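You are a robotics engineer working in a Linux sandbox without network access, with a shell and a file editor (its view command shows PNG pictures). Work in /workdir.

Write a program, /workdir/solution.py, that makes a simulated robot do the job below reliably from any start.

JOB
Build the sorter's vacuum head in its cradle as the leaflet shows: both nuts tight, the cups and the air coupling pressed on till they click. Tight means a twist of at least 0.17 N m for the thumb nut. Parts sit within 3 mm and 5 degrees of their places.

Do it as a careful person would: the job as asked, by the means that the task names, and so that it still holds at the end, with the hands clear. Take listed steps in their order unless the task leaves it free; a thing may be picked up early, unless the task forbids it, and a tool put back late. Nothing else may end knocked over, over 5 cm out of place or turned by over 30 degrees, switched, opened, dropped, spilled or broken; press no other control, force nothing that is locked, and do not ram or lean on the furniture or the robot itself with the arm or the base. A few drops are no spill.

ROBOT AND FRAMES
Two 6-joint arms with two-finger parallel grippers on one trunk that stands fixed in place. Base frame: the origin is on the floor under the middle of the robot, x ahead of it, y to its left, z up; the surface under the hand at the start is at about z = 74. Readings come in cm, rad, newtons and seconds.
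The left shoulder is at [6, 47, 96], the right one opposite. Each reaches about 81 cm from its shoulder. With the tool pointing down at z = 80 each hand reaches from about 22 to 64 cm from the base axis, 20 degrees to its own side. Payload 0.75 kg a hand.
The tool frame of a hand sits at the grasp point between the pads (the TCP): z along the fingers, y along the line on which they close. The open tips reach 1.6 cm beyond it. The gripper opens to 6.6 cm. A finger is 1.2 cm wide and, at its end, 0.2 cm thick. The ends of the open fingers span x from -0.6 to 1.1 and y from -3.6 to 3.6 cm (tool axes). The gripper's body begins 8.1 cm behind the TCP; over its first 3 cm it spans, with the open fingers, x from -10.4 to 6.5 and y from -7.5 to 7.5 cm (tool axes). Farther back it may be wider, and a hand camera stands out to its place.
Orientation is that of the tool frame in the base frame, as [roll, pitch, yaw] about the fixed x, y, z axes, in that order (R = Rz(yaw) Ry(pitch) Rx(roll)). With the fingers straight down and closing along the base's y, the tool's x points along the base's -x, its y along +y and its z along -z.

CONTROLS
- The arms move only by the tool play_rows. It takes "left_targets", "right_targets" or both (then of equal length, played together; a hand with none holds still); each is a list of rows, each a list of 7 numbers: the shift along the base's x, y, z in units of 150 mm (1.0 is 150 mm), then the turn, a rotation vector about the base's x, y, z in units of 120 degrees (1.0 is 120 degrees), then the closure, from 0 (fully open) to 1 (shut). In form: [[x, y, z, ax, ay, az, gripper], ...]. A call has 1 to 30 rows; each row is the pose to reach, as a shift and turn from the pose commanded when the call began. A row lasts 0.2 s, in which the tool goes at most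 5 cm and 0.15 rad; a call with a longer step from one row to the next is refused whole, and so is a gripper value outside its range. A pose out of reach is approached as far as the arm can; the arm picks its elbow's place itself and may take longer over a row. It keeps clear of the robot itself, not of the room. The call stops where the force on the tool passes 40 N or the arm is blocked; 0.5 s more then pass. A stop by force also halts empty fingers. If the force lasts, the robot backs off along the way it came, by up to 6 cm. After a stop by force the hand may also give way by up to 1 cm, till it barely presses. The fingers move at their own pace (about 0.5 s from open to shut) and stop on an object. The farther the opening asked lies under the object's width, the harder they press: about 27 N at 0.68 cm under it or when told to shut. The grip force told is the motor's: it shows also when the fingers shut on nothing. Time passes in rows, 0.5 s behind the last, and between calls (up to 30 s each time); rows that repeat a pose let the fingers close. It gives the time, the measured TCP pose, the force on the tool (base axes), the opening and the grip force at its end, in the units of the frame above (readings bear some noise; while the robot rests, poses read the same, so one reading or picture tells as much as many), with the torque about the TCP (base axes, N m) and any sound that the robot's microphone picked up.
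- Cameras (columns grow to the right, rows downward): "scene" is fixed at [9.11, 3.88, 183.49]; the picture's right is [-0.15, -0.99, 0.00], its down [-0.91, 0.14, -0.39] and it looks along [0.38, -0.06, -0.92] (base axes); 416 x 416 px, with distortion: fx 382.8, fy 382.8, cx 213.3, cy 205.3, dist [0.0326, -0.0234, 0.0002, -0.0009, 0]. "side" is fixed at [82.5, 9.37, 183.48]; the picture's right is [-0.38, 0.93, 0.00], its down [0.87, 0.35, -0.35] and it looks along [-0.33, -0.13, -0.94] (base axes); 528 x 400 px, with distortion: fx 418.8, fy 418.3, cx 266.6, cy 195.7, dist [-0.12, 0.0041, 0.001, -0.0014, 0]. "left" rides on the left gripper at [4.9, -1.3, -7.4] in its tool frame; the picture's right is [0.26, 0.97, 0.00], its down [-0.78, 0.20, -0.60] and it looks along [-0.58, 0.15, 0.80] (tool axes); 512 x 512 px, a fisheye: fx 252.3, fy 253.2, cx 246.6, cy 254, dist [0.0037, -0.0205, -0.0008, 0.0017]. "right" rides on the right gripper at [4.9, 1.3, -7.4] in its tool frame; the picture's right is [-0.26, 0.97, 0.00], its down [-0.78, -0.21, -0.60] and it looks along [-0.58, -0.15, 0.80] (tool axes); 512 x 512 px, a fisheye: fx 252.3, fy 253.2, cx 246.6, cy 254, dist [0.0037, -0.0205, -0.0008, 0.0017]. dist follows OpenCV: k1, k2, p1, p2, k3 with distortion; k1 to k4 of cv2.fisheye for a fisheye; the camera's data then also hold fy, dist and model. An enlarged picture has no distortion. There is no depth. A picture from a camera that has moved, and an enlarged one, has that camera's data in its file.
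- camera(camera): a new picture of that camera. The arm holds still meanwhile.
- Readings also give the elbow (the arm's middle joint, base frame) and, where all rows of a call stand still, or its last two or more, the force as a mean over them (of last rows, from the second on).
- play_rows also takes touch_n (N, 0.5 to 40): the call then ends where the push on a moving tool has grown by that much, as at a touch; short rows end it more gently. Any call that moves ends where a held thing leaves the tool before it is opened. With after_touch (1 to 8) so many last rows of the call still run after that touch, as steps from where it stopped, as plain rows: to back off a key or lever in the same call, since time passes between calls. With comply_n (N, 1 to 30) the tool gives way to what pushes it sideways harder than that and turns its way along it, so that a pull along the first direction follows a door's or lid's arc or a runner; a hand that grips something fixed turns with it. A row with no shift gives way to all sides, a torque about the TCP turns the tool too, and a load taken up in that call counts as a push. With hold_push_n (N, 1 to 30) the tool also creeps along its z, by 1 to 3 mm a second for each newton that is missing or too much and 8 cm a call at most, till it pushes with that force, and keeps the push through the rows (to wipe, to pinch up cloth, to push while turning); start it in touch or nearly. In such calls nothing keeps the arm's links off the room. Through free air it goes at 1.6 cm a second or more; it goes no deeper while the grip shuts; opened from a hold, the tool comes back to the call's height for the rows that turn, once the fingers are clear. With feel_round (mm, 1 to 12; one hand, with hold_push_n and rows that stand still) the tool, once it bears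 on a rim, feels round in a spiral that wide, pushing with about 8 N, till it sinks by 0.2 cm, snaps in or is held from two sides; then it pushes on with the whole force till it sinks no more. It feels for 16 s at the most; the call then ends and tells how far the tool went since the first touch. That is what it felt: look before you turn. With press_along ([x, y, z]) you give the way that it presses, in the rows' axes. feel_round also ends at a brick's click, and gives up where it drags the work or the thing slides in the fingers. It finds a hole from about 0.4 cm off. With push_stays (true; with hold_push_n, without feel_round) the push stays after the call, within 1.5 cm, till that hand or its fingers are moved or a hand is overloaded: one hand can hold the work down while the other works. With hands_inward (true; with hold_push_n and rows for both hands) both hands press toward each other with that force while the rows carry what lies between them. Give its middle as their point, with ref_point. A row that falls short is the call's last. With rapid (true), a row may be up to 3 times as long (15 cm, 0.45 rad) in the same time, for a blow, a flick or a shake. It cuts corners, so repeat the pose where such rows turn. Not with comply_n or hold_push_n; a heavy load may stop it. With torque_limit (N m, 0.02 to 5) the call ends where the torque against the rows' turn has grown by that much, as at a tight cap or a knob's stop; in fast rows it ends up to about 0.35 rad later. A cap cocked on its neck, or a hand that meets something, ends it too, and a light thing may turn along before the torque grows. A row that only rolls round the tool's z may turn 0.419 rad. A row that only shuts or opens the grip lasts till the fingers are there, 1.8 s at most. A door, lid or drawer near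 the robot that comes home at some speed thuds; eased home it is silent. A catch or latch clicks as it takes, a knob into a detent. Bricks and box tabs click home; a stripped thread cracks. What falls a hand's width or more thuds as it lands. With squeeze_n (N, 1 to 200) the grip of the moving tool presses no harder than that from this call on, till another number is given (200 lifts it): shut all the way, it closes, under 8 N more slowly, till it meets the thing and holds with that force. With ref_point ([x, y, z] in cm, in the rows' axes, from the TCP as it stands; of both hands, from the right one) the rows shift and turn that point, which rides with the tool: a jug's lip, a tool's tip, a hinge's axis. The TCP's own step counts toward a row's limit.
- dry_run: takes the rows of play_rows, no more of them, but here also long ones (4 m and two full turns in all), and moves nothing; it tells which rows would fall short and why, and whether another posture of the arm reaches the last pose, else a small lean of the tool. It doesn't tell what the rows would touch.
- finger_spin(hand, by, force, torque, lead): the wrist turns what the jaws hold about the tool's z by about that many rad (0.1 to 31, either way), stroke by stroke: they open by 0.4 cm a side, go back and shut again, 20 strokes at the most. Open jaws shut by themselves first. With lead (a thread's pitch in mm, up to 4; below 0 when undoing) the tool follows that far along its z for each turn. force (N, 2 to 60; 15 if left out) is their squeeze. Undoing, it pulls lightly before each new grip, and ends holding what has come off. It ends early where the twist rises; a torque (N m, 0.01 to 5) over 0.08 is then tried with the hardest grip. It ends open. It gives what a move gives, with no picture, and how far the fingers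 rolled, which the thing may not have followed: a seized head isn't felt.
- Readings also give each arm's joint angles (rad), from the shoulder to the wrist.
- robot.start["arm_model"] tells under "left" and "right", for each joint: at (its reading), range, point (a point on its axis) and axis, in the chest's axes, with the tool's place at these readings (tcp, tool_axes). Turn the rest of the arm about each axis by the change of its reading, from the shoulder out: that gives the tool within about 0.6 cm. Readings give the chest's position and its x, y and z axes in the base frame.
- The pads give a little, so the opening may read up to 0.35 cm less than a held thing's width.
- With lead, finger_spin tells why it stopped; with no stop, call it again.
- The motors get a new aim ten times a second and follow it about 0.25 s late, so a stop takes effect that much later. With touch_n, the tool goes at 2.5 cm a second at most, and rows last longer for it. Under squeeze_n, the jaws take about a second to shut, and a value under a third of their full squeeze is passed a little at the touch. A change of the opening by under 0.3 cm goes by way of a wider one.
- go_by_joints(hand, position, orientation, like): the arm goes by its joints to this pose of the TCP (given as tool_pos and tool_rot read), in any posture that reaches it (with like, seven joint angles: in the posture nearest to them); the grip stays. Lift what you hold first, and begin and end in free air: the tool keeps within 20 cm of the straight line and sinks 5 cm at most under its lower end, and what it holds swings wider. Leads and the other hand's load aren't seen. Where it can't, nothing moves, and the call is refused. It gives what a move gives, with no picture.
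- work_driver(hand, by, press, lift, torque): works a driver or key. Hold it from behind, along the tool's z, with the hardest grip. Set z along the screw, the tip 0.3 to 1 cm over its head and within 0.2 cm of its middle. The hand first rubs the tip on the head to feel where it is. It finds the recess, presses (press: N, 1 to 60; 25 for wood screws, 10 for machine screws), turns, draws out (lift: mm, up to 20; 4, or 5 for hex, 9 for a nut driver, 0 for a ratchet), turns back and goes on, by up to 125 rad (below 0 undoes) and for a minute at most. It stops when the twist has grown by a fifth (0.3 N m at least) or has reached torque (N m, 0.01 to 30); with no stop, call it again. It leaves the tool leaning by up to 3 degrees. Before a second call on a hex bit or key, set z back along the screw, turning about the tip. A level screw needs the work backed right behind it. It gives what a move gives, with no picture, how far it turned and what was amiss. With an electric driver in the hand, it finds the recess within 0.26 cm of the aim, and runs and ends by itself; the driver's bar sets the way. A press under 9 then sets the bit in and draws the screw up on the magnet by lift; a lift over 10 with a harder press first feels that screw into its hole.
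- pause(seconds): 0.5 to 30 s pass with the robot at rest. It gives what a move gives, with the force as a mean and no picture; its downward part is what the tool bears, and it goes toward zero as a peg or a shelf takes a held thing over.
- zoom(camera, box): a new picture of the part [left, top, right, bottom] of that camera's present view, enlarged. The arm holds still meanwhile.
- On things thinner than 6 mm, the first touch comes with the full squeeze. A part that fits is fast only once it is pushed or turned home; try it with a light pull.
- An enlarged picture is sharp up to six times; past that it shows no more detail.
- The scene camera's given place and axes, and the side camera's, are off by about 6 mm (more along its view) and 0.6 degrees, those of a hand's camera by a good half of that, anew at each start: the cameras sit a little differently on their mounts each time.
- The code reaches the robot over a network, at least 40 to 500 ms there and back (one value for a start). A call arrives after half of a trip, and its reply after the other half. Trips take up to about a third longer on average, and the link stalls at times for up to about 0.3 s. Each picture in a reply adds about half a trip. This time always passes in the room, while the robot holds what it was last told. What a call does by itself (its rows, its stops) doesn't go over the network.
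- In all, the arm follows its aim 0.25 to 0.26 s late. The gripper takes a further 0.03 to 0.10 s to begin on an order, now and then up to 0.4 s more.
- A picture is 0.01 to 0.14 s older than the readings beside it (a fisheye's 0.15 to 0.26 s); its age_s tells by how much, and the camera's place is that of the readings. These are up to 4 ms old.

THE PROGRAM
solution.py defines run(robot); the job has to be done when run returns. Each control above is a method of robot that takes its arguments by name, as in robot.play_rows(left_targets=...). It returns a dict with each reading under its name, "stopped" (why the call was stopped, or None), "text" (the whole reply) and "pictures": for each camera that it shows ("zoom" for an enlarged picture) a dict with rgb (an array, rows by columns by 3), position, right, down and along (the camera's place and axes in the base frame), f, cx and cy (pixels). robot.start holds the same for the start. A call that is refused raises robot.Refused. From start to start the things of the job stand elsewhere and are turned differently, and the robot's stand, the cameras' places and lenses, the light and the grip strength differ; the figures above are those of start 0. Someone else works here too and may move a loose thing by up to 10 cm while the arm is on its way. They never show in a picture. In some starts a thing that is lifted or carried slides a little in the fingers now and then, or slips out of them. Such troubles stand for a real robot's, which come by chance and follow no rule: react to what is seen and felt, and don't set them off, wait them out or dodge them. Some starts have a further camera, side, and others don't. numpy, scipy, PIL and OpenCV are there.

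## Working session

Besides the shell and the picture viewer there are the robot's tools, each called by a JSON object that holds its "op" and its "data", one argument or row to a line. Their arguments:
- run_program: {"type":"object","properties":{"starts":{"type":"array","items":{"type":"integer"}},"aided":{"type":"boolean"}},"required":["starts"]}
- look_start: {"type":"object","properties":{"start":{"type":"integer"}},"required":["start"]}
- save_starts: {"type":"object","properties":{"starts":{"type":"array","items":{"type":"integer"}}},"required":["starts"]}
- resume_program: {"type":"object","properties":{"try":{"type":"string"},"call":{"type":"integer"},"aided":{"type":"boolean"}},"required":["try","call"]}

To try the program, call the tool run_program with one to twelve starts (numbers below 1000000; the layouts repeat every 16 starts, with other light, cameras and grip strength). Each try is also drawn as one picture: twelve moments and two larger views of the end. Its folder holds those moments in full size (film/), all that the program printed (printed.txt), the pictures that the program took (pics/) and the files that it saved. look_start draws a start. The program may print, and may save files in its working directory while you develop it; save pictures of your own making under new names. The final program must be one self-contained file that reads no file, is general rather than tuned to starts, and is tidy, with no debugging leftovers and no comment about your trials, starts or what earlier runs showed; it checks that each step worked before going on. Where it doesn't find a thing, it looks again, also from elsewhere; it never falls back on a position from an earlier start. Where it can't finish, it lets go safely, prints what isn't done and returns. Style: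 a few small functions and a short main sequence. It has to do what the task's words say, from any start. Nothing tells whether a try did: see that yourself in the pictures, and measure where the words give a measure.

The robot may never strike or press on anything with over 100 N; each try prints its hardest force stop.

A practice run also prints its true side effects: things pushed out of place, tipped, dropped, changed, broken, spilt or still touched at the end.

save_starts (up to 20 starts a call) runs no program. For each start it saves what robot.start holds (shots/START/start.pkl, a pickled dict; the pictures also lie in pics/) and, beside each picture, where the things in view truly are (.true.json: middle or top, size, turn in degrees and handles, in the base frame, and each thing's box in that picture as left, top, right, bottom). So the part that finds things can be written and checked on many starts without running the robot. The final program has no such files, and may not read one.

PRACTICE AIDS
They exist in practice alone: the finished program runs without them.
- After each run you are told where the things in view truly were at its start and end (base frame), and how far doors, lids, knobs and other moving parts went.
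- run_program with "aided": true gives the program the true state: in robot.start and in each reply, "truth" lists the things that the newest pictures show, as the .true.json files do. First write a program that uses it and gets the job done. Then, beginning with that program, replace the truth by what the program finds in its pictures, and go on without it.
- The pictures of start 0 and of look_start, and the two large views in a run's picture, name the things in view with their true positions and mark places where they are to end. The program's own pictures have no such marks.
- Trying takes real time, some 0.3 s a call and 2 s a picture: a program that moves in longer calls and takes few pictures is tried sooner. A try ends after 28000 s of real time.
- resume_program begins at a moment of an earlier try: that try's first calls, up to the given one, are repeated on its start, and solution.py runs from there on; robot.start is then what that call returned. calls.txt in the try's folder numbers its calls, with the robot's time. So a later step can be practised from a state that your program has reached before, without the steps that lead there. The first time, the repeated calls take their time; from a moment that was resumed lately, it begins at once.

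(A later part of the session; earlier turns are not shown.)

```bash
cd /workdir && cat kin.py vis.py things.py
```

```text
import collections
import itertools

import cv2
import numpy as np
from numpy.linalg import inv, norm
from scipy.optimize import least_squares
from scipy.spatial import ConvexHull
from scipy.spatial.distance import cdist
from scipy.spatial.transform import Rotation


# ---------------------------------------------------------------- frames and kinematics (cm, rad)

UP = np.array([0., 0., 1.])
SIDE = {'left': 1, 'right': -1}
UPPER, OFFSET, FORE, HAND = 30.0, 5.955, 30.0, 19.975


def unit(v):
    return v / np.maximum(norm(v, axis=-1, keepdims=True), 1e-9)


def turn(v):
    return Rotation.from_rotvec(v).as_matrix()


def rotvec(R):
    return Rotation.from_matrix(R).as_rotvec()


def ry(a):
    c, s = np.cos(a), np.sin(a)
    return np.array([[c, 0, s], [0, 1, 0], [-s, 0, c]])


def rz(a):
    c, s = np.cos(a), np.sin(a)
    return np.array([[c, -s, 0], [s, c, 0], [0, 0, 1]])


def frame(p=(0, 0, 0), R=np.eye(3)):
    T = np.eye(4)
    T[:3, :3], T[:3, 3] = R, p
    return T


def carry(T, P):
    return np.asarray(P, float) @ T[:3, :3].T + T[:3, 3]


def raised(T, height):
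    return frame(height * UP) @ T


def nudged(T, x):
    """T shifted and turned by x, given in its own axes."""
    return T @ frame(x[:3], turn(x[3:]))


def gap(A, B):
    """The nudge that takes frame A to frame B."""
    D = inv(A) @ B
    return np.r_[D[:3, 3], rotvec(D[:3, :3])]


def lean(heading, tilt, roll=0):
    """Tool axes pointing down and leaning towards a heading (degrees); roll 0 has the camera underneath."""
    return rz(np.radians(heading)) @ ry(np.pi - np.radians(tilt)) @ rz(np.radians(roll))


def shoulder(hand):
    return np.array([6.0, 47.0 * SIDE[hand], 96.0])


def heading(hand, point):
    x, y = (point - shoulder(hand))[:2]
    return np.degrees(np.arctan2(y, x))


def fk(hand, q):
    upper = rz(q[0]) @ ry(q[1])
    fore = upper @ ry(q[2])
    axes = fore @ rz(q[3]) @ ry(q[4]) @ rz(q[5])
    return frame(shoulder(hand) + upper @ [OFFSET, 0, UPPER] + FORE * fore[:, 2] + HAND * axes[:, 2], axes)


def ik(hand, T):
    wrist = T[:3, 3] - T[:3, 2] * HAND - shoulder(hand)
    upper, kink = np.hypot(UPPER, OFFSET), np.arctan2(OFFSET, UPPER)
    bend = np.arccos(np.clip((wrist @ wrist - upper ** 2 - FORE ** 2) / (2 * upper * FORE), -1, 1))
    pitch = np.arctan2(norm(wrist[:2]), wrist[2]) - np.arctan2(FORE * np.sin(bend), upper + FORE * np.cos(bend))
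    swing = np.arctan2(wrist[1], wrist[0])
    M = (rz(swing) @ ry(pitch + bend)).T @ T[:3, :3]
    return np.array([swing, pitch - kink, bend + kink,
                     np.arctan2(M[1, 2], M[0, 2]), np.arccos(np.clip(M[2, 2], -1, 1)), np.arctan2(M[2, 1], -M[2, 0])])


def tool(hand, reading):
    return frame(reading[hand + '_tool_pos'], Rotation.from_euler('xyz', reading[hand + '_tool_rot']).as_matrix())


# ---------------------------------------------------------------- pictures and outline models

class View:
    """A picture, its lens and its place. Screens are solids, each with its pose, that hide what is behind them."""

    def __init__(self, picture):
        self.lens = picture
        self.rgb = cv2.GaussianBlur(picture['rgb'].astype(np.float32), (0, 0), 0.8)
        axes = np.column_stack([picture['right'], picture['down'], picture['along']])
        self.pose = frame(picture['position'], turn(rotvec(axes)))
        self.focal = np.array([picture['f'], picture.get('fy', picture['f'])])
        self.centre = np.array([picture['cx'], picture['cy']])
        self.size, self.screens = np.array(self.rgb.shape[1::-1]), []

    def move(self, T):
        self.pose, self.screens = T @ self.pose, [(solids, T @ pose) for solids, pose in self.screens]

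    def pixels(self, points):
        X, k = (points - self.pose[:3, 3]) @ self.pose[:3, :3], self.lens.get('dist')
        if self.lens.get('model') == 'fisheye':
            r = np.maximum(np.hypot(X[..., 0], X[..., 1]), 1e-9)
            t = np.arctan2(r, X[..., 2])
            bent = np.minimum(t, 1.2)
            xy = X[..., :2] * (t * np.polyval([*k[::-1], 1], bent ** 2) / r)[..., None]
        else:
            xy = X[..., :2] / np.maximum(X[..., 2:], 1e-3)
            if k is not None:
                x, y = xy[..., 0], xy[..., 1]
                r2 = np.minimum(x * x + y * y, 2.5)
                skew = [2 * k[2] * x * y + k[3] * (r2 + 2 * x * x), k[2] * (r2 + 2 * y * y) + 2 * k[3] * x * y]
                xy = xy * np.polyval([k[4], k[1], k[0], 1], r2)[..., None] + np.stack(skew, -1)
        return xy * self.focal + self.centre

    def shows(self, uv, margin=2):
        inside = np.all((uv > margin) & (uv < self.size - 1 - margin), axis=-1)
        if self.lens.get('model') == 'fisheye':
            inside &= norm(uv - self.centre, axis=-1) < 1.04 * self.focal[0] - margin
        return inside

    def colours(self, uv):
        uv = np.clip(uv, -5, 5000).astype(np.float32)
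        return cv2.remap(self.rgb, uv[..., 0], uv[..., 1], cv2.INTER_LINEAR, borderMode=cv2.BORDER_REPLICATE)


# How a thing's colour stands out from what is behind it; ANY is a change of any kind.
ANY, DARK, RED, GREEN, BLUE, YELLOW, BRASS = np.array([
    [0, 0, 0], [-.5, -.5, -.5], [.8, -.4, -.4], [-.8, .7, -.1], [-.5, -.3, .8], [.4, .4, -.8], [.2, .1, -.9]])


def along_line(a, b, normal, step):
    n = max(2, int(norm(b - a) / step))
    P = a + np.outer((np.arange(n) + .5) / n, b - a)
    return np.hstack([P, np.tile(np.r_[unit(b - a), normal], (n, 1))])


class Hull:
    """A convex body. Its outline is rows of point, tangent and outward direction."""

    def __init__(self, corners, hue=None, rounded=0.0, above=-np.inf, creases=False):
        hull = ConvexHull(np.array(corners, float))
        self.faces, self.hue, self.rounded, self.creases, self.edges = hull.equations, hue, rounded, creases, []
        self.pieces = [hull.points]
        for i, neighbours in enumerate(hull.neighbors):
            for k, j in enumerate(neighbours):
                a, b = hull.points[np.delete(hull.simplices[i], k)]
                normals = self.faces[[i, j], :3]
                if i < j and normals[0] @ normals[1] < 0.999 and max(a[2], b[2]) > above:
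                    self.edges.append((a, b, normals))

    def hides(self, P, eye):
        depth = 0.6 * self.rounded - 0.01 - self.faces[:, 3] - P @ self.faces[:, :3].T
        rate = (eye - P) @ self.faces[:, :3].T + 1e-9
        enter = np.where(rate < 0, depth / rate, 0).max(axis=1)
        leave = np.where(rate > 0, depth / rate, 1).min(axis=1)
        return np.maximum(enter, 0) < np.minimum(leave, 1)

    def distance(self, P):
        return np.max(P @ self.faces[:, :3].T + self.faces[:, 3], axis=1) - self.rounded

    def outline(self, eye, step):
        rows = [np.zeros((0, 9))]
        for a, b, normals in self.edges:
            facing = normals @ (eye - a) > 0
            if facing[0] != facing[1] or (self.creases and facing.all()):
                out = unit(np.cross(b - a, eye - a))
                out *= np.sign(out @ (normals[normals[:, 2].argmin()] if facing.all() else normals.sum(axis=0)))
                rows.append(along_line(a + self.rounded * out, b + self.rounded * out, out, step))
        return np.vstack(rows)


def box(low, high, hue=None, rounded=0.0, **style):
    ends = zip(np.add(low, rounded), np.subtract(high, rounded))
    return Hull(list(itertools.product(*ends)), hue, rounded, **style)


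class Disc:
    """The rim of a hole in a level face."""

    def __init__(self, at, radius, hue):
        self.at, self.radius, self.hue, self.pieces = np.array(at, float), radius, hue, []

    def hides(self, P, eye):
        return np.zeros(len(P), bool)

    def distance(self, P):
        return np.full(len(P), np.inf)

    def outline(self, eye, step):
        n = max(12, int(7 * self.radius / step))
        a = np.arange(n) * 2 * np.pi / n
        out = np.column_stack([np.cos(a), np.sin(a), 0 * a])
        return np.hstack([self.at + self.radius * out, np.cross([0, 0, 1], out), out])


class Lathe:
    """A turned body about z, from its (radius, height) points, bottom to top."""

    def __init__(self, profile, hue=None, at=(0, 0, 0)):
        self.profile, self.hue, self.at = np.array(profile, float), hue, np.array(at, float)
        rings = [[(r * np.cos(a), r * np.sin(a), z) for a in np.arange(16) * np.pi / 8] for r, z in profile]
        self.pieces = [self.at + (lower + upper) for lower, upper in zip(rings, rings[1:])]

    def hides(self, P, eye):
        (r, z), way = self.profile.T, unit(eye - P)
        middle = self.at + [0, 0, z.mean()]
        nearest, size = np.sum((middle - P) * way, axis=1), np.hypot(r.max(), np.ptp(z))
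        near = norm(P + nearest[:, None] * way - middle, axis=1) < size
        t = nearest[near, None] + np.linspace(-size, size, 70)
        X = (P[near] - self.at)[:, None] + t[..., None] * way[near, None]
        radius = np.interp(X[..., 2], z + 1e-6 * np.arange(len(z)), r, left=0, right=0)
        near[near] = np.any((np.hypot(X[..., 0], X[..., 1]) < radius - 0.015) & (t > 0.05), axis=1)
        return near

    def distance(self, P):
        (r, z), (x, y, height) = self.profile.T, (P - self.at).T
        return np.maximum(np.hypot(x, y) - r.max(), np.maximum(height - z[-1], z[0] - height))

    def outline(self, eye, step):
        eye, up, rows = eye - self.at, np.array([0, 0, 1.]), []
        points = np.vstack([[0, self.profile[0, 1]], self.profile, [0, self.profile[-1, 1]]])
        normals = unit(np.diff(points, axis=0)[:, ::-1] * [1, -1])
        for (r0, z0), (r1, z1), (nr, nz) in zip(points, points[1:], normals):
            cosine = (nr * r0 + nz * (z0 - eye[2])) / (nr * np.hypot(eye[0], eye[1]) + 1e-9)
            for sign in (1, -1) if abs(cosine) < 1 else ():
                out = rz(np.arctan2(eye[1], eye[0]) + sign * np.arccos(cosine))[:, 0]
                rows.append(along_line(r0 * out + z0 * up, r1 * out + z1 * up, nr * out + nz * up, step))
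        for (r, z), below, above in zip(self.profile, normals, normals[1:]):
            ring = Disc((0, 0, z), r, None).outline(eye, step)
            sides = [n[0] * ring[:, 6:] + n[1] * up for n in (below, above)]
            facing = [np.sum(side * (eye - ring[:, :3]), axis=1) > 0 for side in sides]
            ring[:, 6:] = unit(sides[0] + sides[1])
            if below[0] * above[1] > below[1] * above[0]:
                rows.append(ring[facing[0] != facing[1]])
        return np.vstack(rows) + np.r_[self.at, np.zeros(6)]


class Placed:
    """A solid at a pose."""

    def __init__(self, solid, pose):
        self.solid, self.hue, self.pose, self.back = solid, solid.hue, pose, inv(pose)

    def hides(self, P, eye):
        return self.solid.hides(carry(self.back, P), carry(self.back, eye))

    def outline(self, eye, step):
        rows = self.solid.outline(carry(self.back, eye), step).reshape(-1, 3, 3) @ self.pose[:3, :3].T
        return rows.reshape(-1, 9) + np.r_[self.pose[:3, 3], np.zeros(6)]


def visible_edges(view, solids, pose, step, things=()):
    """The outline points of the solids that neither they, the fingers nor other things hide."""
    eye = inv(pose) @ view.pose[:, 3]
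    parts = [(solid.outline(eye[:3], step), solid.hue) for solid in solids if solid.hue is not None]
    rows = np.vstack([np.hstack([outline, np.tile(hue, (len(outline), 1))]) for outline, hue in parts])
    rows = rows[view.shows(view.pixels(carry(pose, rows[:, :3])), 3)]
    for others, place in [(solids, pose), *view.screens, *((thing.solids, thing.pose) for thing in things)]:
        there = inv(place) @ pose
        for solid in others:
            rows = rows[~solid.hides(carry(there, rows[:, :3]), (there @ eye)[:3])]
    return rows


def in_picture(view, pose, rows):
    """Where outline points show, and the outward normal there."""
    uv, ahead, outside = (view.pixels(carry(pose, rows[:, :3] + 0.01 * d)) for d in (0, rows[:, 3:6], rows[:, 6:9]))
    normal = unit((ahead - uv)[:, ::-1] * [1, -1])
    return uv, normal * np.sign(np.sum(normal * (outside - uv), axis=1))[:, None]


Match = collections.namedtuple('Match', 'view points normal found contrast width')


def match_edges(view, pose, rows, reach):
    """Look for an edge within reach of each outline point."""
    uv, normal = in_picture(view, pose, rows)
    width = max(1.5, reach * view.focal[0] / np.median(norm(carry(pose, rows[:, :3]) - view.pose[:3, 3], axis=1)))
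    offsets = np.arange(-np.ceil(width) - 2, np.ceil(width) + 2.1, 0.5)
    profile = view.colours(uv[:, None] + normal[:, None] * offsets[:, None])
    drop, offsets = profile[:, :-4] - profile[:, 4:], offsets[2:-2]
    hue = rows[:, None, 9:12]
    contrast = np.minimum(norm(drop, axis=2), np.where(np.any(hue, axis=2), 5 * np.sum(drop * hue, axis=2), np.inf))
    peaks = (contrast[:, 1:-1] >= contrast[:, :-2]) & (contrast[:, 1:-1] > contrast[:, 2:])
    merit = np.sqrt(np.maximum(contrast[:, 1:-1], 0)) * peaks * np.exp(-0.7 * (offsets[1:-1] / width) ** 2)
    best, every = merit.argmax(axis=1) + 1, np.arange(len(rows))
    before, peak, after = (contrast[every, best + d] for d in (-1, 0, 1))
    shift = offsets[best] + 0.25 * np.clip((after - before) / np.maximum(2 * peak - before - after, 1e-6), -1, 1)
    return Match(view, rows[:, :3], normal, uv + normal * shift[:, None], peak * (merit.max(axis=1) > 0), np.full(len(rows), width))


def misfit(matches, pose):
    return np.concatenate([np.sum(m.normal * (m.view.pixels(carry(pose, m.points)) - m.found), axis=1) for m in matches])


Fix = collections.namedtuple('Fix', 'pose share information')


def locate(views, solids, guess, spread, things=(), reach=0.6, step=0.1):
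    """Fit a thing's pose to its edges in the pictures; share is how much of its outline is then in place.

    spread: how far the guess may be off along and about the thing's axes; reach: how far to look for edges at first."""
    pose, prior = guess, np.diag(1 / np.square(spread))
    for reach in np.geomspace(reach, 0.06, 4 + int(3 * reach ** 0.5 + 0.5)):
        outlines = [(view, visible_edges(view, solids, pose, step, things)) for view in views]
        matches = [match_edges(view, pose, rows, reach) for view, rows in outlines if len(rows) > 5]
        if not matches:
            return Fix(guess, 0.0, prior)
        width = np.concatenate([m.width for m in matches])
        trust = np.clip((np.concatenate([m.contrast for m in matches]) - 3) / 12, 0, 1)
        error = misfit(matches, pose)
        J = np.column_stack([(misfit(matches, nudged(pose, d)) - error) * 1e4 for d in np.eye(6) * 1e-4])
        x, off = np.zeros(6), gap(guess, pose)
        for tight in (1.0, 0.6, 0.5):
            outlier = ((error + J @ x) / np.maximum(tight * width, 0.8)) ** 2
            weight = trust / (1 + outlier) / np.maximum(0.3 * width, 0.8) ** 2 * min(1, 60 / len(error))
            information = J.T @ (J * weight[:, None]) + prior
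            x = -np.linalg.solve(information, J.T @ (weight * error) + prior @ off)
        pose = nudged(pose, x)
    return Fix(pose, np.mean((np.abs(error + J @ x) < np.maximum(0.6 * width, 1.0)) * (trust > 0.2)), information)


# ---------------------------------------------------------------- the things, each in its own frame
# z runs up from a thing's underside; long things lie along x, with the air lug towards y.

TABLE, WALL = 74.0, 63.5
HOLES, STUDS, PORT = (-6.9, -2.3, 2.3, 6.9), (-11.8, 11.8), 4.4
PLATE, BLOCK_TOP, KEEPER_TOP = 1.16, 2.6, 3.1

CRADLE = [box((-16, -3.96, 0), (16, 6.5, PLATE), DARK, 0.15),
          box((-1.83, 3.04, PLATE), (1.83, 5.07, PLATE + 0.01), YELLOW),
          *[box((x - half, y - across, PLATE), (x + half, y + across, PLATE + 1.42)) for x, y, half, across in (
              (0, -2.25, 1.9, 0.35), (-13.97, 0, 0.33, 2.6), (13.97, 0, 0.33, 2.6),
              *((x, y, 1.8, 0.35) for x in (-11.5, 11.5) for y in (-2.25, 2.25)))]]
BLOCK = [box((-13.5, -1.8, 0), (13.5, 1.8, BLOCK_TOP), ANY, above=0.1, creases=True),
         box((-1.56, 1.8, 0), (1.56, 5.8, 1.2), ANY, above=0.1, creases=True),
         Lathe([(1.09, 1.2), (1.09, 2.55), (1.04, BLOCK_TOP)], ANY, (0, PORT, 0)),
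         *[Disc((x, 0, BLOCK_TOP), 0.625, DARK) for x in HOLES],
         *[Lathe([(0.3, BLOCK_TOP), (0.3, 4.7), (0.2, 4.8)], ANY, (x, 0, 0)) for x in STUDS]]
KEEPER = [Hull([(x * (13.5 - cut), y * (1.5 - cut), z) for x in (-1, 1) for y in (-1, 1)
                for cut, z in ((0, 0), (0, 0.35), (0.15, 0.5))], RED),
          *[Disc((x, 0, 0.5), 0.46, -RED) for x in HOLES], *[Disc((x, 0, 0.5), 0.36, -RED) for x in STUDS]]
RACK = [box((-12, -1.47, 0), (12, 1.47, 2.0), DARK)]
STAND = [box((-8.6, -2.2, -1.6), (8.6, 2.2, -1.0))]
LEAFLET = [Hull([(x, y, z) for x in (-21, 21) for y, z in ((0, 0), (13.2, 26.5), (19.3, 0))])]
COUPLING = [Lathe([(0.32, 0), (0.4, 0.08), (0.4, 1.25)], ANY), Lathe([(0.9, 1.25), (0.9, 3.88), (0.8, 3.98)], BLUE),
            Lathe([(0.656, 3.98), (0.656, 4.3)], ANY)]
STEM = [Lathe([(0.55, 0), (0.6, 0.05), (0.6, 1.75), (0.38, 1.75), (0.38, 5.68), (0.28, 5.8)], BRASS)]
NUT = [Lathe([(0.68, 0), (0.68, 0.9), (1.27, 0.9), (1.27, 2.15), (1.22, 2.2)], DARK),
       Disc((0, 0, 0), 0.33, DARK), Disc((0, 0, 2.2), 0.33, DARK)]
CUP = [Lathe([(0.905, 0), (0.905, 1.2), (1.26, 1.59), (0.85, 2.07), (1.46, 2.6)], GREEN)]


def fingers(width):
    """The visible ends of the fingers, in the tool frame."""
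    corners = [(x, y, 1.61) for x in (-0.15, 0.84) for y in (0, 0.17)]
    corners += [(1.33, 0.34, -1.75), (-1.37, 0.34, -1.75), (1.51, 1.67, -1.75), (-1.37, 1.67, -1.75)]
    return [Hull(np.add(corners, [0, width / 2, 0]) * [1, side, 1], DARK, above=-1) for side in (1, -1)]


def whole_fingers(width):
    """All of the fingers that can hide something from the hand's camera."""
    blade = [(x, y, 1.75) for x in (-0.25, 0.94) for y in (-0.08, 0.25)]
    blade += [(1.9, 0.4, -4.2), (-2.9, 0.5, -5.5), (2.1, 2.7, -4.2), (-2.9, 3.2, -5.5)]
    root = [(x, y, z) for y in (0.3, 3.2)
            for x, z in ((1.7, -3.2), (2.9, -4.0), (3.2, -5.2), (2.6, -9), (-2.9, -9), (-2.9, -5))]
    return [Hull(np.add(part, [0, width / 2, 0]) * [1, side, 1]) for side in (1, -1) for part in (blade, root)]


def hand_points(width):
    """Points all over the hand, in the tool frame: the fingers, the body, the cameras on it and the wrist."""
    def sheet(a, b, c, d, count):
        u, v = (t.reshape(-1, 1) for t in np.meshgrid(np.linspace(0, 1, count[0]), np.linspace(0, 1, count[1])))
        return (1 - v) * ((1 - u) * a + u * b) + v * ((1 - u) * c + u * d)

    finger = np.vstack([sheet((-0.15, 0, 1.61), (0.84, 0, 1.61), (-2.9, 0.5, -5.5), (2.1, 0.5, -5.5), (5, 15)),
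                        sheet((-0.15, 0.17, 1.61), (0.84, 0.17, 1.61), (-2.9, 3.2, -5.5), (2.1, 3.2, -5.5), (5, 15)),
                        sheet((2.9, 0.3, -4), (2.9, 3.2, -4), (3.2, 0.3, -5.3), (3.2, 3.2, -5.3), (4, 2))]) + [0, width / 2, 0]
    return np.vstack([finger, finger * [1, -1, 1],
                      sheet((-3, -7.5, -8.1), (-3, 7.5, -8.1), (3, -7.5, -8.1), (3, 7.5, -8.1), (12, 5)),
                      sheet((4, -2.6, -6.8), (4, 2.6, -6.8), (6.6, -2.6, -8.3), (6.6, 2.6, -8.3), (5, 4)),
                      sheet((-10.4, -2.1, -9.4), (-10.4, 2.1, -9.4), (-6.2, -2.1, -11.3), (-6.2, 2.1, -11.3), (4, 4)),
                      sheet((-4, -4, -22), (-4, 4, -22), (4, -4, -22), (4, 4, -22), (2, 2))])


PINCH = np.array([0.33, 0, 1.05])

# coats: which paints cover which solids; floor: the height it is found at; slant: of its axis when it lies on its side;
# doubt: how much better its silhouette has to fit for it to be taken as fallen over.
Kind = collections.namedtuple('Kind', 'solids coats width pinch floor slant doubt', defaults=(0, 0, 0, None, 0.12))
KINDS = {'cradle': Kind(CRADLE, {'black': CRADLE[:1], 'yellow': CRADLE[1:2]}),
         'rack': Kind(RACK, {'black': RACK}),
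         'stand': Kind(STAND, {'black': STAND}),
         'leaflet': Kind(LEAFLET, {'silver black': LEAFLET}),
         'block': Kind(BLOCK, {'silver': BLOCK[:3]}, 3.6, 1.9),
         'keeper': Kind(KEEPER, {'red': KEEPER[:1]}, 3.0, 0.3, floor=1.6),
         'coupling': Kind(COUPLING, {'blue': COUPLING[1:2], 'blue silver black': COUPLING}, 1.8, 2.8, slant=0),
         'stem': Kind(STEM, {'yellow': STEM}, 0.76, 3.8, floor=0.4, slant=-3, doubt=0.28),
         'nut': Kind(NUT, {'black silver': NUT}, 2.5, 1.65, slant=0),
         'cup': Kind(CUP, {'green': CUP}, 2.9, 1.8, slant=12)}


def corners(solids):
    return np.vstack([piece for solid in solids for piece in solid.pieces])


def attitudes(name):
    """The ways in which a thing can rest, as poses about the point under its middle."""
    kind = KINDS[name]
    if kind.slant is None:
        return [frame(kind.floor * UP, rz(a)) for a in np.radians(np.arange(0, 360, 3))]
    points, poses = corners(kind.solids), [frame(kind.floor * UP)]
    lying = [rz(a) @ ry(np.radians(90 - kind.slant)) for a in np.radians(np.arange(0, 360, 15))]
    for R in lying + [ry(np.pi)] * (name in ('nut', 'cup')):
        poses.append(frame([*-(R @ points.mean(axis=0))[:2], -(points @ R[2]).min()], R))
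    return poses


class Thing:
    """fixed: it stays where it is from now on; anyhow: the fingers may close on it from any side."""

    def __init__(self, name, pose):
        self.name, self.pose, self.fixed, self.anyhow = name, pose, False, False
        self.solids, self.coats, self.width, self.pinch = KINDS[name][:4]
        self.round = KINDS[name].slant is not None
        self.limits = corners(self.solids).min(axis=0), corners(self.solids).max(axis=0)
        self.points = np.array(list(itertools.product(*(np.linspace(a, b, int(b - a) // 2 + 2) for a, b in zip(*self.limits)))))

    @property
    def at(self):
        return self.pose[:3, 3]

    @property
    def middle(self):
        return carry(self.pose, corners(self.solids).mean(axis=0))

    @property
    def span(self):
        """How wide it may be between the fingers."""
        return np.hypot(self.width, self.limits[1][2]) if self.anyhow else self.width


def without(things, *those):
    return [thing for thing in things if thing not in those]


def clearance(points, things):
    """The smallest distance from the points to any of the things, or to the walls at the table's ends."""
    least = min(20.0, WALL - np.abs(points[:, 1]).max())
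    for thing in things:
        P = carry(inv(thing.pose), points)
        P = P[norm(P - np.clip(P, *thing.limits), axis=1) < least]
        least = min([least, *(solid.distance(P).min() for solid in thing.solids)]) if len(P) else least
    return least


def gripped(at, R):
    """The tool pose with the middle of the pads at a point."""
    return frame(at, R) @ frame(-PINCH)
```

```bash
cd /workdir && cat see.py arm.py
```

```text
# ---------------------------------------------------------------- finding things by their paint

# Green over red, blue over green, and brightness: as logarithms, against the table's colour.
PAINTS = {'table': (0, 0, -.1), 'black': (.1, .16, -.9), 'silver': (.1, .16, .1), 'green': (.85, -.2, -.4),
          'blue': (.35, .8, -.4), 'red': (-1.1, -.1, -.5), 'yellow': (-.2, -.7, -.3)}


def table_colour(view):
    grid = np.stack(np.meshgrid(np.arange(28, 60.), np.arange(-50, 50.), TABLE), axis=-1)[:, :, 0]
    uv = view.pixels(grid)
    colours = view.colours(uv)[view.shows(uv)]
    warmth = colours[:, 0] - colours[:, 2]
    return np.median(colours[warmth >= np.percentile(warmth, 30)], axis=0)


class Chart:
    """A picture laid flat just above the table, round a point, and sorted by paint."""

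    def __init__(self, view, near, half, pixel):
        self.eye, self.pixel, self.corner = view.pose[:3, 3], pixel, np.r_[near[:2] - half, TABLE + 1.5]
        steps = np.arange(0, 2 * half, pixel)
        X = self.corner + np.stack(np.meshgrid(steps, steps, 0), axis=-1)[:, :, 0]
        uv = view.pixels(X)
        seen = view.shows(uv, 0)
        for solids, place in view.screens:
            for solid in solids:
                seen[seen] = ~solid.hides(carry(inv(place), X[seen]), carry(inv(place), self.eye))
        r, g, b = np.log((view.colours(uv) + 8) / (view.table + 8)).transpose(2, 0, 1)
        unlike = [(g - r - u) ** 2 + (b - g - v) ** 2 + ((r + g + b) / 3 - w) ** 2 / 16 for u, v, w in PAINTS.values()]
        self.paint = np.argmin(unlike, axis=0) * seen

    def cover(self, solids, pose):
        """The silhouette of solids."""
        shape = np.zeros(self.paint.shape, np.uint8)
        for piece in (piece for solid in solids for piece in solid.pieces):
            rays = carry(pose, piece) - self.eye
            flat = self.eye - self.corner + rays * (self.corner[2] - self.eye[2]) / np.minimum(rays[:, 2:], -1)
            cv2.fillConvexPoly(shape, cv2.convexHull((16 * flat[:, :2] / self.pixel).astype(np.int32)), 1, shift=4)
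        return shape

    def grown(self, shape, by):
        return cv2.dilate(shape, np.ones((2 * round(by / self.pixel) + 1,) * 2))

    def unexplained(self, paints, known):
        """Where these paints show and no known thing accounts for them."""
        taken = np.zeros(self.paint.shape, np.uint8)
        for thing in known:
            for coat, solids in thing.coats.items():
                if set(coat.split()) & set(paints.split()):
                    taken |= self.cover(solids, thing.pose)
        shown = np.isin(self.paint, [list(PAINTS).index(paint) for paint in paints.split()])
        return (shown & (self.grown(taken, 0.4) == 0)).astype(np.float32)


def spot(view, name, known, near, half, pixel):
    """Each way in which a thing may rest near a point, with how well its silhouette fits, best first."""
    kind, near = KINDS[name], np.r_[near[:2], TABLE]
    size = max(norm(corners(solids), axis=1).max() for solids in kind.coats.values())
    chart, play, fits = Chart(view, near, half + size + 1, pixel), round(half / pixel), []
    masks = [chart.unexplained(paints, known) for paints in kind.coats]
    for attitude in attitudes(name) if masks[0].any() else ():
        pose = frame(near) @ attitude
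        shapes = [chart.cover(solids, pose) for solids in kind.coats.values()]
        rims = [chart.grown(shape, 0.5 + size / 15) for shape in shapes]
        x, y, w, h = cv2.boundingRect(np.max(rims, axis=0))
        left, top = max(x - play, 0), max(y - play, 0)
        if all(shape.any() for shape in shapes):
            fit = sum(cv2.matchTemplate(mask[top:y + h + play, left:x + w + play], (2 * shape - np.float32(rim))[y:y + h, x:x + w],
                                        cv2.TM_CCORR) / shape.sum() for mask, shape, rim in zip(masks, shapes, rims))
            _, score, _, (u, v) = cv2.minMaxLoc(fit / len(masks))
            fits.append((score - kind.doubt * (attitude[2, 2] < 0.9), frame([(left + u - x) * pixel, (top + v - y) * pixel, 0]) @ pose))
    return sorted(fits, key=lambda fit: -fit[0]) or [(0.0, frame(near))]


def square(near, half):
    return np.array([(near[0] + x, near[1] + y, TABLE) for x in (-half, half) for y in (-half, half)])


class Camera:
    """shift corrects the place that the camera is said to have."""

    def __init__(self, robot, name):
        self.robot, self.name, self.lens = robot, name, View(robot.start['pictures'][name])
        self.shift, self.table = np.zeros(3), table_colour(self.lens)

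    def look(self, points=None, margin=25):
        """A picture, enlarged round the given points."""
        if points is None:
            view = View(self.robot.camera(camera=self.name)['pictures'][self.name])
        else:
            uv = self.lens.pixels(points)
            half = np.clip(np.ptp(uv, axis=0).max() / 2 + margin, 45, 170)
            middle = np.clip((uv.min(axis=0) + uv.max(axis=0)) / 2, half, self.lens.size - half)
            view = View(self.robot.zoom(camera=self.name, box=[int(v) for v in (*middle - half, *middle + half)])['pictures']['zoom'])
        view.pose, view.table = frame(self.shift) @ view.pose, self.table
        return view


def find(name, sights, known):
    """The best fit for a thing in any sight: a picture with the middle and half the side of the square to search."""
    large = KINDS[name].slant is None
    pixel = 0.5 if large else 0.2
    fits = [(*spot(view, name, known, near, half, pixel)[0], view) for view, near, half in sights]
    _, pose, view = max(fits, key=lambda fit: fit[0])
    score, pose = spot(view, name, known, pose[:3, 3] if large else Thing(name, pose).middle, 2, pixel / 2)[0]
    return Thing(name, pose), score + KINDS[name].doubt * (pose[2, 2] < 0.9)


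# ---------------------------------------------------------------- the arms

SAG, FRICTION = np.array([[0, 22, 9, 0, 1, 0], [2, 17, 7, 3, 4, 2]]) / 1000
WRIST_STIFFNESS = 10.4


class Trouble(Exception):
    """A step did not work."""


def reachable(hand, pose, offsets=0.0, spare=0.0):
    """Whether the joints keep clear of their limits and of the wrist's dead point."""
    q = ik(hand, pose) - offsets
    return q[1] < 1.2 - spare and q[2] > 0.42 and abs(q[3]) < 2.0 and 0.25 < q[4] < 2.1 and abs(q[5]) < 2.9


def spaced(poses, stride, swing):
    """Thin a dense path out to rows that start and end gently."""
    steps = [max(norm(g[:3]) / stride, norm(g[3:]) / swing) for g in map(gap, poses, poses[1:])]
    way = np.r_[0, np.cumsum(steps)]
    count = int(way[-1]) + 2
    pace = np.minimum(np.minimum(np.arange(count) + 1, count - np.arange(count)) / 2, 1)
    return [poses[i] for i in np.minimum(np.searchsorted(way, way[-1] * np.cumsum(pace) / pace.sum() - 1e-9), len(steps))]


def line(start, goal, count=100):
    x = gap(start, goal)
    return [nudged(start, t * x) for t in np.linspace(0, 1, count + 1)]


def subdivided(commands):
    """The commands after the first, with more put in wherever a step is longer than a row may be."""
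    for here, there in zip(commands, commands[1:]):
        step = gap(here, there)
        swing = 0.41 if norm(step[:5]) < 1e-4 else 0.14
        yield from line(here, there, int(max(norm(step[:3]) / 4.5, norm(step[3:]) / swing)) + 1)[1:]


class Arm:
    """An arm and its camera. Poses are true ones: the readings corrected by the joints' offsets.

    cargo: the part in the fingers; held: its frame in the tool's."""

    def __init__(self, robot, hand):
        self.robot, self.hand, self.reading = robot, hand, robot.start
        self.offsets, self.load, self.closure = np.zeros(6), np.zeros(6), 0.0
        self.cargo = self.held = None
        self.camera, self.sounds = Camera(robot, hand), ''
        self.mount = self.told_mount = inv(tool(hand, robot.start)) @ self.camera.lens.pose
        self.relax()

    @property
    def angles(self):
        return ik(self.hand, tool(self.hand, self.reading)) + self.offsets

    @property
    def pose(self):
        return fk(self.hand, self.angles)

    @property
    def width(self):
        return self.reading[self.hand + '_width']

    @property
    def force(self):
        return np.array(self.reading[self.hand + '_wrist_force'])

    @property
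    def twist(self):
        """The torque of the last joint, from how far it lags behind its command."""
        return WRIST_STIFFNESS * (ik(self.hand, self.command) + self.offsets - self.angles)[5]

    def reaches(self, pose, spare=0.0):
        return reachable(self.hand, pose, self.offsets, spare)

    def order(self, pose):
        """The command that brings the soft joints to rest at a pose, allowing for weight and friction."""
        q = ik(self.hand, pose)
        moving = ((q - self.turning) * self.ways > 0) | (np.abs(q - self.turning) > 0.004)
        self.ways[moving], self.turning[moving] = np.sign(q - self.turning)[moving], q[moving]
        reach = norm((pose[:3, 3] - shoulder(self.hand))[:2]) / 60
        lag = (SAG - FRICTION * self.ways) * [1, reach, 1, 1, 1, 1] + self.load
        self.goal = pose
        return fk(self.hand, q - self.offsets - lag)

    def relax(self):
        """Command the pose that the arm is in: it stops pressing, and later rows start from a known command."""
        self.ways, self.turning = np.zeros(6), self.angles
        self.command = command = self.order(self.pose)
        try:
            self.reading = self.robot.go_by_joints(
                hand=self.hand, position=command[:3, 3].tolist(), like=self.reading[self.hand + '_joint angles'],
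                orientation=Rotation.from_matrix(command[:3, :3]).as_euler('xyz').tolist())
        except self.robot.Refused:
            note('relax refused')  #D
            self.command = tool(self.hand, self.reading)

    def play(self, poses, **options):
        """Pass through poses, one a row; gives the reason if it was stopped."""
        path = list(subdivided([self.command, *map(self.order, poses)]))
        for commands in (path[first:first + 25] for first in range(0, len(path), 25)):
            here, self.command = self.command, commands[-1]
            rows = [[*(c - here)[:3, 3] / 15, *rotvec(c[:3, :3] @ here[:3, :3].T) / np.radians(120), self.closure] for c in commands]
            try:
                self.reading = reply = self.robot.play_rows(**{self.hand + '_targets': np.array(rows).tolist()}, **options)
            except self.robot.Refused as refusal:
                self.relax()
                raise Trouble(f'a move of the {self.hand} arm was refused: {refusal}')
            self.sounds += str(reply.get('heard', ''))
            self.last = reply  #D
            stopped = reply['stopped'] or 'out of reach' in reply['text'] and 'out of reach'
            if stopped or 'hold_push_n' in options:
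                self.relax()
                break
        return stopped

    def follow(self, path, stride):
        stopped = self.play(spaced(path, stride, 0.1))
        if stopped:
            raise Trouble(f'the {self.hand} arm did not get there: {stopped}')

    def slide(self, goal, stride=2.0):
        """Move along a straight line."""
        self.follow(line(self.goal, goal), stride)

    def swing(self, *postures):
        """Move by the joints."""
        starts = (ik(self.hand, self.goal), *postures)
        self.follow([fk(self.hand, q) for a, b in zip(starts, postures) for q in np.linspace(a, b, 200)], 2.6)

    def lower(self, goal):
        """Come down to a pose, taking out the joints' lag on the way."""
        way = (self.goal - goal)[:3, 3]
        self.slide(frame(way * min(1.2 / norm(way), 0.5)) @ goal)
        self.weigh()
        self.slide(goal, stride=1.0)

    def roll(self, angle, step=0.4, **options):
        """Turn the last joint alone."""
        count = int(abs(angle) / step) + 1
        return self.play([self.goal @ frame(R=rz(a)) for a in np.linspace(0, angle, count + 1)], **options)

    def travel(self, goal, things, margin=2.5):
        """Go to a pose, no higher and no further drawn in than the things in the way ask for."""
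        points = np.array([*hand_points(self.width), *(carry(self.held, self.cargo.points) if self.cargo else ())])
        start, end = ik(self.hand, self.goal), ik(self.hand, goal)

        def room(q):
            P = carry(fk(self.hand, q), points)
            return min(clearance(P, things), P[:, 2].min() - TABLE)

        def drawn(q, up, back):
            return np.r_[ik(self.hand, frame(rz(q[0]) @ [-back, 0, up]) @ fk(self.hand, q))[:3], q[3:]]

        margin, ways = min(margin, room(start) - 0.3, room(end) - 0.3), []
        for detour in ((0, 0), (3, 0.5), (3, 5), (6, 1.5), (6, 10), (10, 4), (10, 15), (20, 12)):
            stops = [start, drawn(start, *detour), drawn(end, *detour), end]
            least = min(room(q) for a, b, n in zip(stops, stops[1:], (5, 18, 5)) for q in np.linspace(a, b, n))
            ways.append((min(least, margin) - 0.01 * sum(detour), stops))
            if least > margin:
                break
        self.swing(*max(ways, key=lambda way: way[0])[1][1:])

    def park(self, things):
        home = fk(self.hand, [0.3 * SIDE[self.hand], -0.7, 2.15, 0, 1.6, 0])
        if norm(gap(self.goal, home)) > 2:
            self.travel(home, things, margin=6)

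    def weigh(self, share=1.0):
        """In free air, take what the joints are off by as due to the load."""
        self.load = np.clip(self.load + share * (self.angles - ik(self.hand, self.goal)), -0.08, 0.08)

    def grip(self, width, **options):
        self.closure = float(np.clip(1 - width / 6.6, 0, 1))
        return self.play([self.goal], **options)

    def look(self, points=None, margin=25):
        """A picture from the hand, enlarged round the given points."""
        self.camera.lens.pose = self.pose @ self.mount
        view = self.camera.look(points, margin)
        view.angles = ik(self.hand, view.pose @ inv(self.told_mount))
        view.pose = fk(self.hand, view.angles + self.offsets) @ self.mount
        view.screens = [(whole_fingers(self.width), view.pose @ inv(self.mount))]
        return view


def find_mount(arm):
    """Where the camera really sits on the hand, from the outline of the fingers."""
    view = arm.look(carry(arm.pose, [(0.3, y, 1) for y in (-3.6, 3.6)]))
    view.screens = []
    arm.mount = inv(locate([view], fingers(arm.width), arm.pose, [0.4] * 3 + [0.005] * 3, reach=0.9).pose) @ view.pose


def edge_score(view, rows, pose):
    uv, normal = in_picture(view, pose, rows)
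    drop = view.colours((uv - 5 * normal)[None])[0] - view.colours((uv + 5 * normal)[None])[0]
    return np.sum(np.clip(np.sum(drop * rows[:, 9:12], axis=1), -30, 60) * view.shows(uv))


def sight_cradle(arm, cradle):
    """Measure the cradle from the hand, which may still be turned some degrees from where it is read."""
    view = arm.look()
    rows = visible_edges(view, CRADLE, cradle, 0.8)
    guesses = [view.pose @ frame(R=turn(t)) @ inv(view.pose) @ cradle for t in itertools.product(np.arange(-0.15, 0.16, 0.03), repeat=3)]
    guesses.sort(key=lambda guess: -edge_score(view, rows, guess))
    fixes = [locate([view], CRADLE, guess, [3] * 3 + [0.1] * 3, reach=1.8, step=0.4) for guess in guesses[:5]]
    pose, share, information = max(fixes, key=lambda fix: fix.share)
    weight = np.linalg.cholesky(inv(inv(information) + np.diag(np.repeat([0.05, 0.002], 3) ** 2))).T
    return (arm, view.angles, inv(view.pose) @ pose, weight), share


def fit_offsets(arms, sightings, cradle):
    """Set the joints' offsets that explain all sightings of the cradle, and give its place."""
    spread = np.r_[np.tile([0.03, 0.02, 0.03, 0.06, 0.03, 0.06], 2), 2, 2, 0.03]

    def errors_and_place(x):
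        for arm, offsets in zip(arms, x[:12].reshape(2, 6)):
            arm.offsets = offsets.copy()
        place = nudged(cradle, np.r_[x[12:14], 0, 0, 0, x[14]])
        errors = [weight @ gap(seen, inv(fk(arm.hand, q + arm.offsets) @ arm.mount) @ place) for arm, q, seen, weight in sightings]
        return np.concatenate([*errors, x / spread]), place

    best = least_squares(lambda x: errors_and_place(x)[0], np.zeros(15), x_scale=spread, loss='soft_l1', f_scale=2)
    return errors_and_place(best.x)[1]


def aimed(arm, target, distance, turned, tilt, roll):
    """The tool pose that points at a target from a distance."""
    side = SIDE[arm.hand]
    R = lean(heading(arm.hand, target) + turned * side, tilt, roll * side)
    return frame(target - distance * R[:, 2], R)


def calibrate(arms, cradle):
    """Find what each arm's readings are off by, looking at the cradle from several postures."""
    sightings = []
    for arm in arms:
        for posture in ((20, 0, 40, 0), (13, 35, 38, 0), (13, -35, 38, 0), (13, 20, 32, 160)):
            arm.travel(aimed(arm, carry(cradle, (0, 1, 0)), *posture), [], margin=12)
            sighting, share = sight_cradle(arm, cradle)
            note('sight', arm.hand, '%.2f' % share)  #D
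            if share > 0.75:
                sightings.append(sighting)
        arm.park([])
        if sum(sighting[0] is arm for sighting in sightings) < 2:
            raise Trouble(f'the {arm.hand} hand does not see the cradle well')
    return fit_offsets(arms, sightings, cradle)
```

```bash
cd /workdir && cat plan.py
```

```text
# ---------------------------------------------------------------- choosing grasps and routes

HOVER = 5.0
Hold = collections.namedtuple('Hold', 'cost stance tool')
Leg = collections.namedtuple('Leg', 'cost arm grasp source target')


def grasps(part):
    """Tool poses in a part's frame."""
    if part.round:
        return [gripped(part.pinch * UP, lean(0, tilt)) for tilt in range(-180, 180, 5)]
    at, tilt = {'block': ((-2.2, 0, 1.6), 40), 'keeper': ((-7.5, 0, 0.3), 33)}[part.name]
    return [gripped(at, lean(0, tilt, 180)),
            *(gripped(part.pinch * UP, lean(0, tilt, roll)) for tilt in (-15, 0, 15) for roll in (0, 180))]


def stances(part, pose):
    """The frames of a resting part that a grasp may refer to; the fingers close along their y."""
    if part.anyhow:
        pose = frame(Thing(part.name, pose).middle - part.pinch * UP)
    if not part.round:
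        turns = [0, np.pi] if part.name == 'keeper' else [0]
    elif abs(pose[2, 2]) > 0.7:
        turns = np.radians(np.arange(0, 360, 10)) + np.arctan2(pose[0, 1], pose[0, 0])
    else:
        turns = np.array([0, np.pi]) + np.arctan2(pose[2, 1], pose[2, 0])
    return [pose @ frame(R=rz(a)) for a in turns]


def strain(arm, pose):
    """How awkward a tool pose is for an arm."""
    tilt = np.arccos(np.clip(-pose[2, 2], -1, 1))
    if tilt > 1.0 or not (arm.reaches(pose, 0.01) and arm.reaches(raised(pose, HOVER))):
        return np.inf
    q = np.abs(ik(arm.hand, pose) - arm.offsets)
    margins = [q[1] - 1.14, 0.85 - q[2], 0.45 - q[4], q[5] - 2.6]
    return 0.5 * tilt + 0.15 * q[3] + 0.08 * q[5] + np.maximum(margins, 0) @ [10, 2, 2, 2]


def holds(arms, part, pose, things, play, choice=None):
    """The best hold for each arm and grasp that suits a part at a pose."""
    points, frames, found = hand_points(min(part.span + play, 6.6)), stances(part, pose), {}
    for arm, (index, grasp) in itertools.product(arms, enumerate(choice or grasps(part))):
        best = np.inf
        for cost, stance in sorted(((strain(arm, stance @ grasp), stance) for stance in frames), key=lambda option: option[0]):
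            if cost >= best:
                break
            P = carry(stance @ grasp, points)
            room = min(clearance(P, things), (P[:, 2] - TABLE + 1.5 * (points[:, 2] > -1) - 0.3).min(), 1.2)
            if room > 0 and cost + 1.2 - room < best:
                best = cost + 1.2 - room
                found[arm, index] = Hold(best, stance, stance @ grasp)
    return found


def free_spots(part, things):
    """Points on free stretches of the table, where a part can be put down to be taken anew."""
    size = norm(part.points, axis=1).max()
    for anchor in ((39, 0), (42, -28), (42, 28)):
        spots = [np.array([anchor[0] + x, anchor[1] + y, TABLE]) for x in range(-6, 7, 3) for y in range(-12, 13, 3)]
        yield max(spots, key=lambda p: min(clearance(p[None] + UP, things), size + 3) - 0.15 * norm(p[:2] - anchor))


def rests(part, things):
    for at, attitude in itertools.product(free_spots(part, things), attitudes(part.name)[::2 if part.round else 10]):
        pose = frame(at) @ attitude
        pose = raised(pose, TABLE - carry(pose, corners(part.solids))[:, 2].min())
        if clearance(carry(pose, part.points), things) > 1.5:
            yield pose


def sway(arm, start, end):
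    """How far a load tips while the joints swing from one tool pose to another."""
    halfway = fk(arm.hand, (ik(arm.hand, start) + ik(arm.hand, end)) / 2)
    return norm((halfway - (start + end) / 2)[2, :3])


def overreach(arm, pose):
    """How much farther out a hand is than where its shoulder can still raise the block."""
    return max(norm((carry(pose, -HAND / 2 * UP) - shoulder(arm.hand))[:2]) - 54, 0)


def easiest(part, sources, targets, after=0.0):
    """The cheapest leg between two sets of holds; the heavy block is to be lifted near by and to stay level."""
    legs = []
    for arm, index in (key for key in sources if key in targets):
        source, target = sources[arm, index], targets[arm, index]
        cost = source.cost + target.cost + 1.5 + after
        if part.name == 'block':
            cost += 20 * max(sway(arm, source.tool, target.tool) - 0.1, 0) + 0.2 * overreach(arm, source.tool)
        legs.append(Leg(cost, arm, index, source.stance, target.stance))
    return min(legs, key=lambda leg: leg.cost, default=Leg(np.inf, None, None, None, None))


def waypoints(arms, part, targets, things):
    """The holds for each way to rest a part on the table, with the cost of going on from there in one or two legs."""
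    stops = [holds(arms, part, pose, things, 1.4) for pose in rests(part, things)]
    direct = [(stop, easiest(part, stop, targets).cost) for stop in stops]
    onward = sorted(direct, key=lambda option: option[1])[:10]
    return [(stop, min(cost, *(easiest(part, stop, *option).cost for option in onward))) for stop, cost in direct]


def nearer(arms, part, things):
    """The leg that brings a part to the middle of the table as it lies, gripped from any side."""
    part.anyhow, height = True, carry(part.pose, corners(part.solids))[:, 2].min()
    sources = holds(arms, part, part.pose, things, 1.4)
    poses = [frame(at - [*part.middle[:2], height]) @ part.pose for at in free_spots(part, things)]
    return min((easiest(part, sources, holds(arms, part, pose, things, 1.4)) for pose in poses), key=lambda leg: leg.cost)


def route(arms, parts, goal, things):
    """Choose one of the parts and the first leg of its way to a goal; tell also whether that leg ends there."""
    for part in parts:
        part.anyhow = False
    sources = {part: holds(arms, part, part.pose, without(things, part), 1.4) for part in parts}
    targets = holds(arms, parts[0], goal, without(things, *parts), 0.8)
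    options = [(part, easiest(part, sources[part], targets), True) for part in parts]
    if min(leg.cost for _, leg, _ in options) > 4.5:
        stops = waypoints(arms, parts[0], targets, without(things, parts[0]))
        options += [(part, easiest(part, sources[part], *stop), False) for part in parts for stop in stops]
    part, leg, last = min(options, key=lambda option: option[1].cost)
    if leg.cost == np.inf and part.round:
        leg, last = nearer(arms, part, without(things, part)), False
    if leg.cost == np.inf:
        raise Trouble(f'no way to take the {part.name} to its place')
    return part, leg._replace(grasp=grasps(part)[leg.grasp]), last
```

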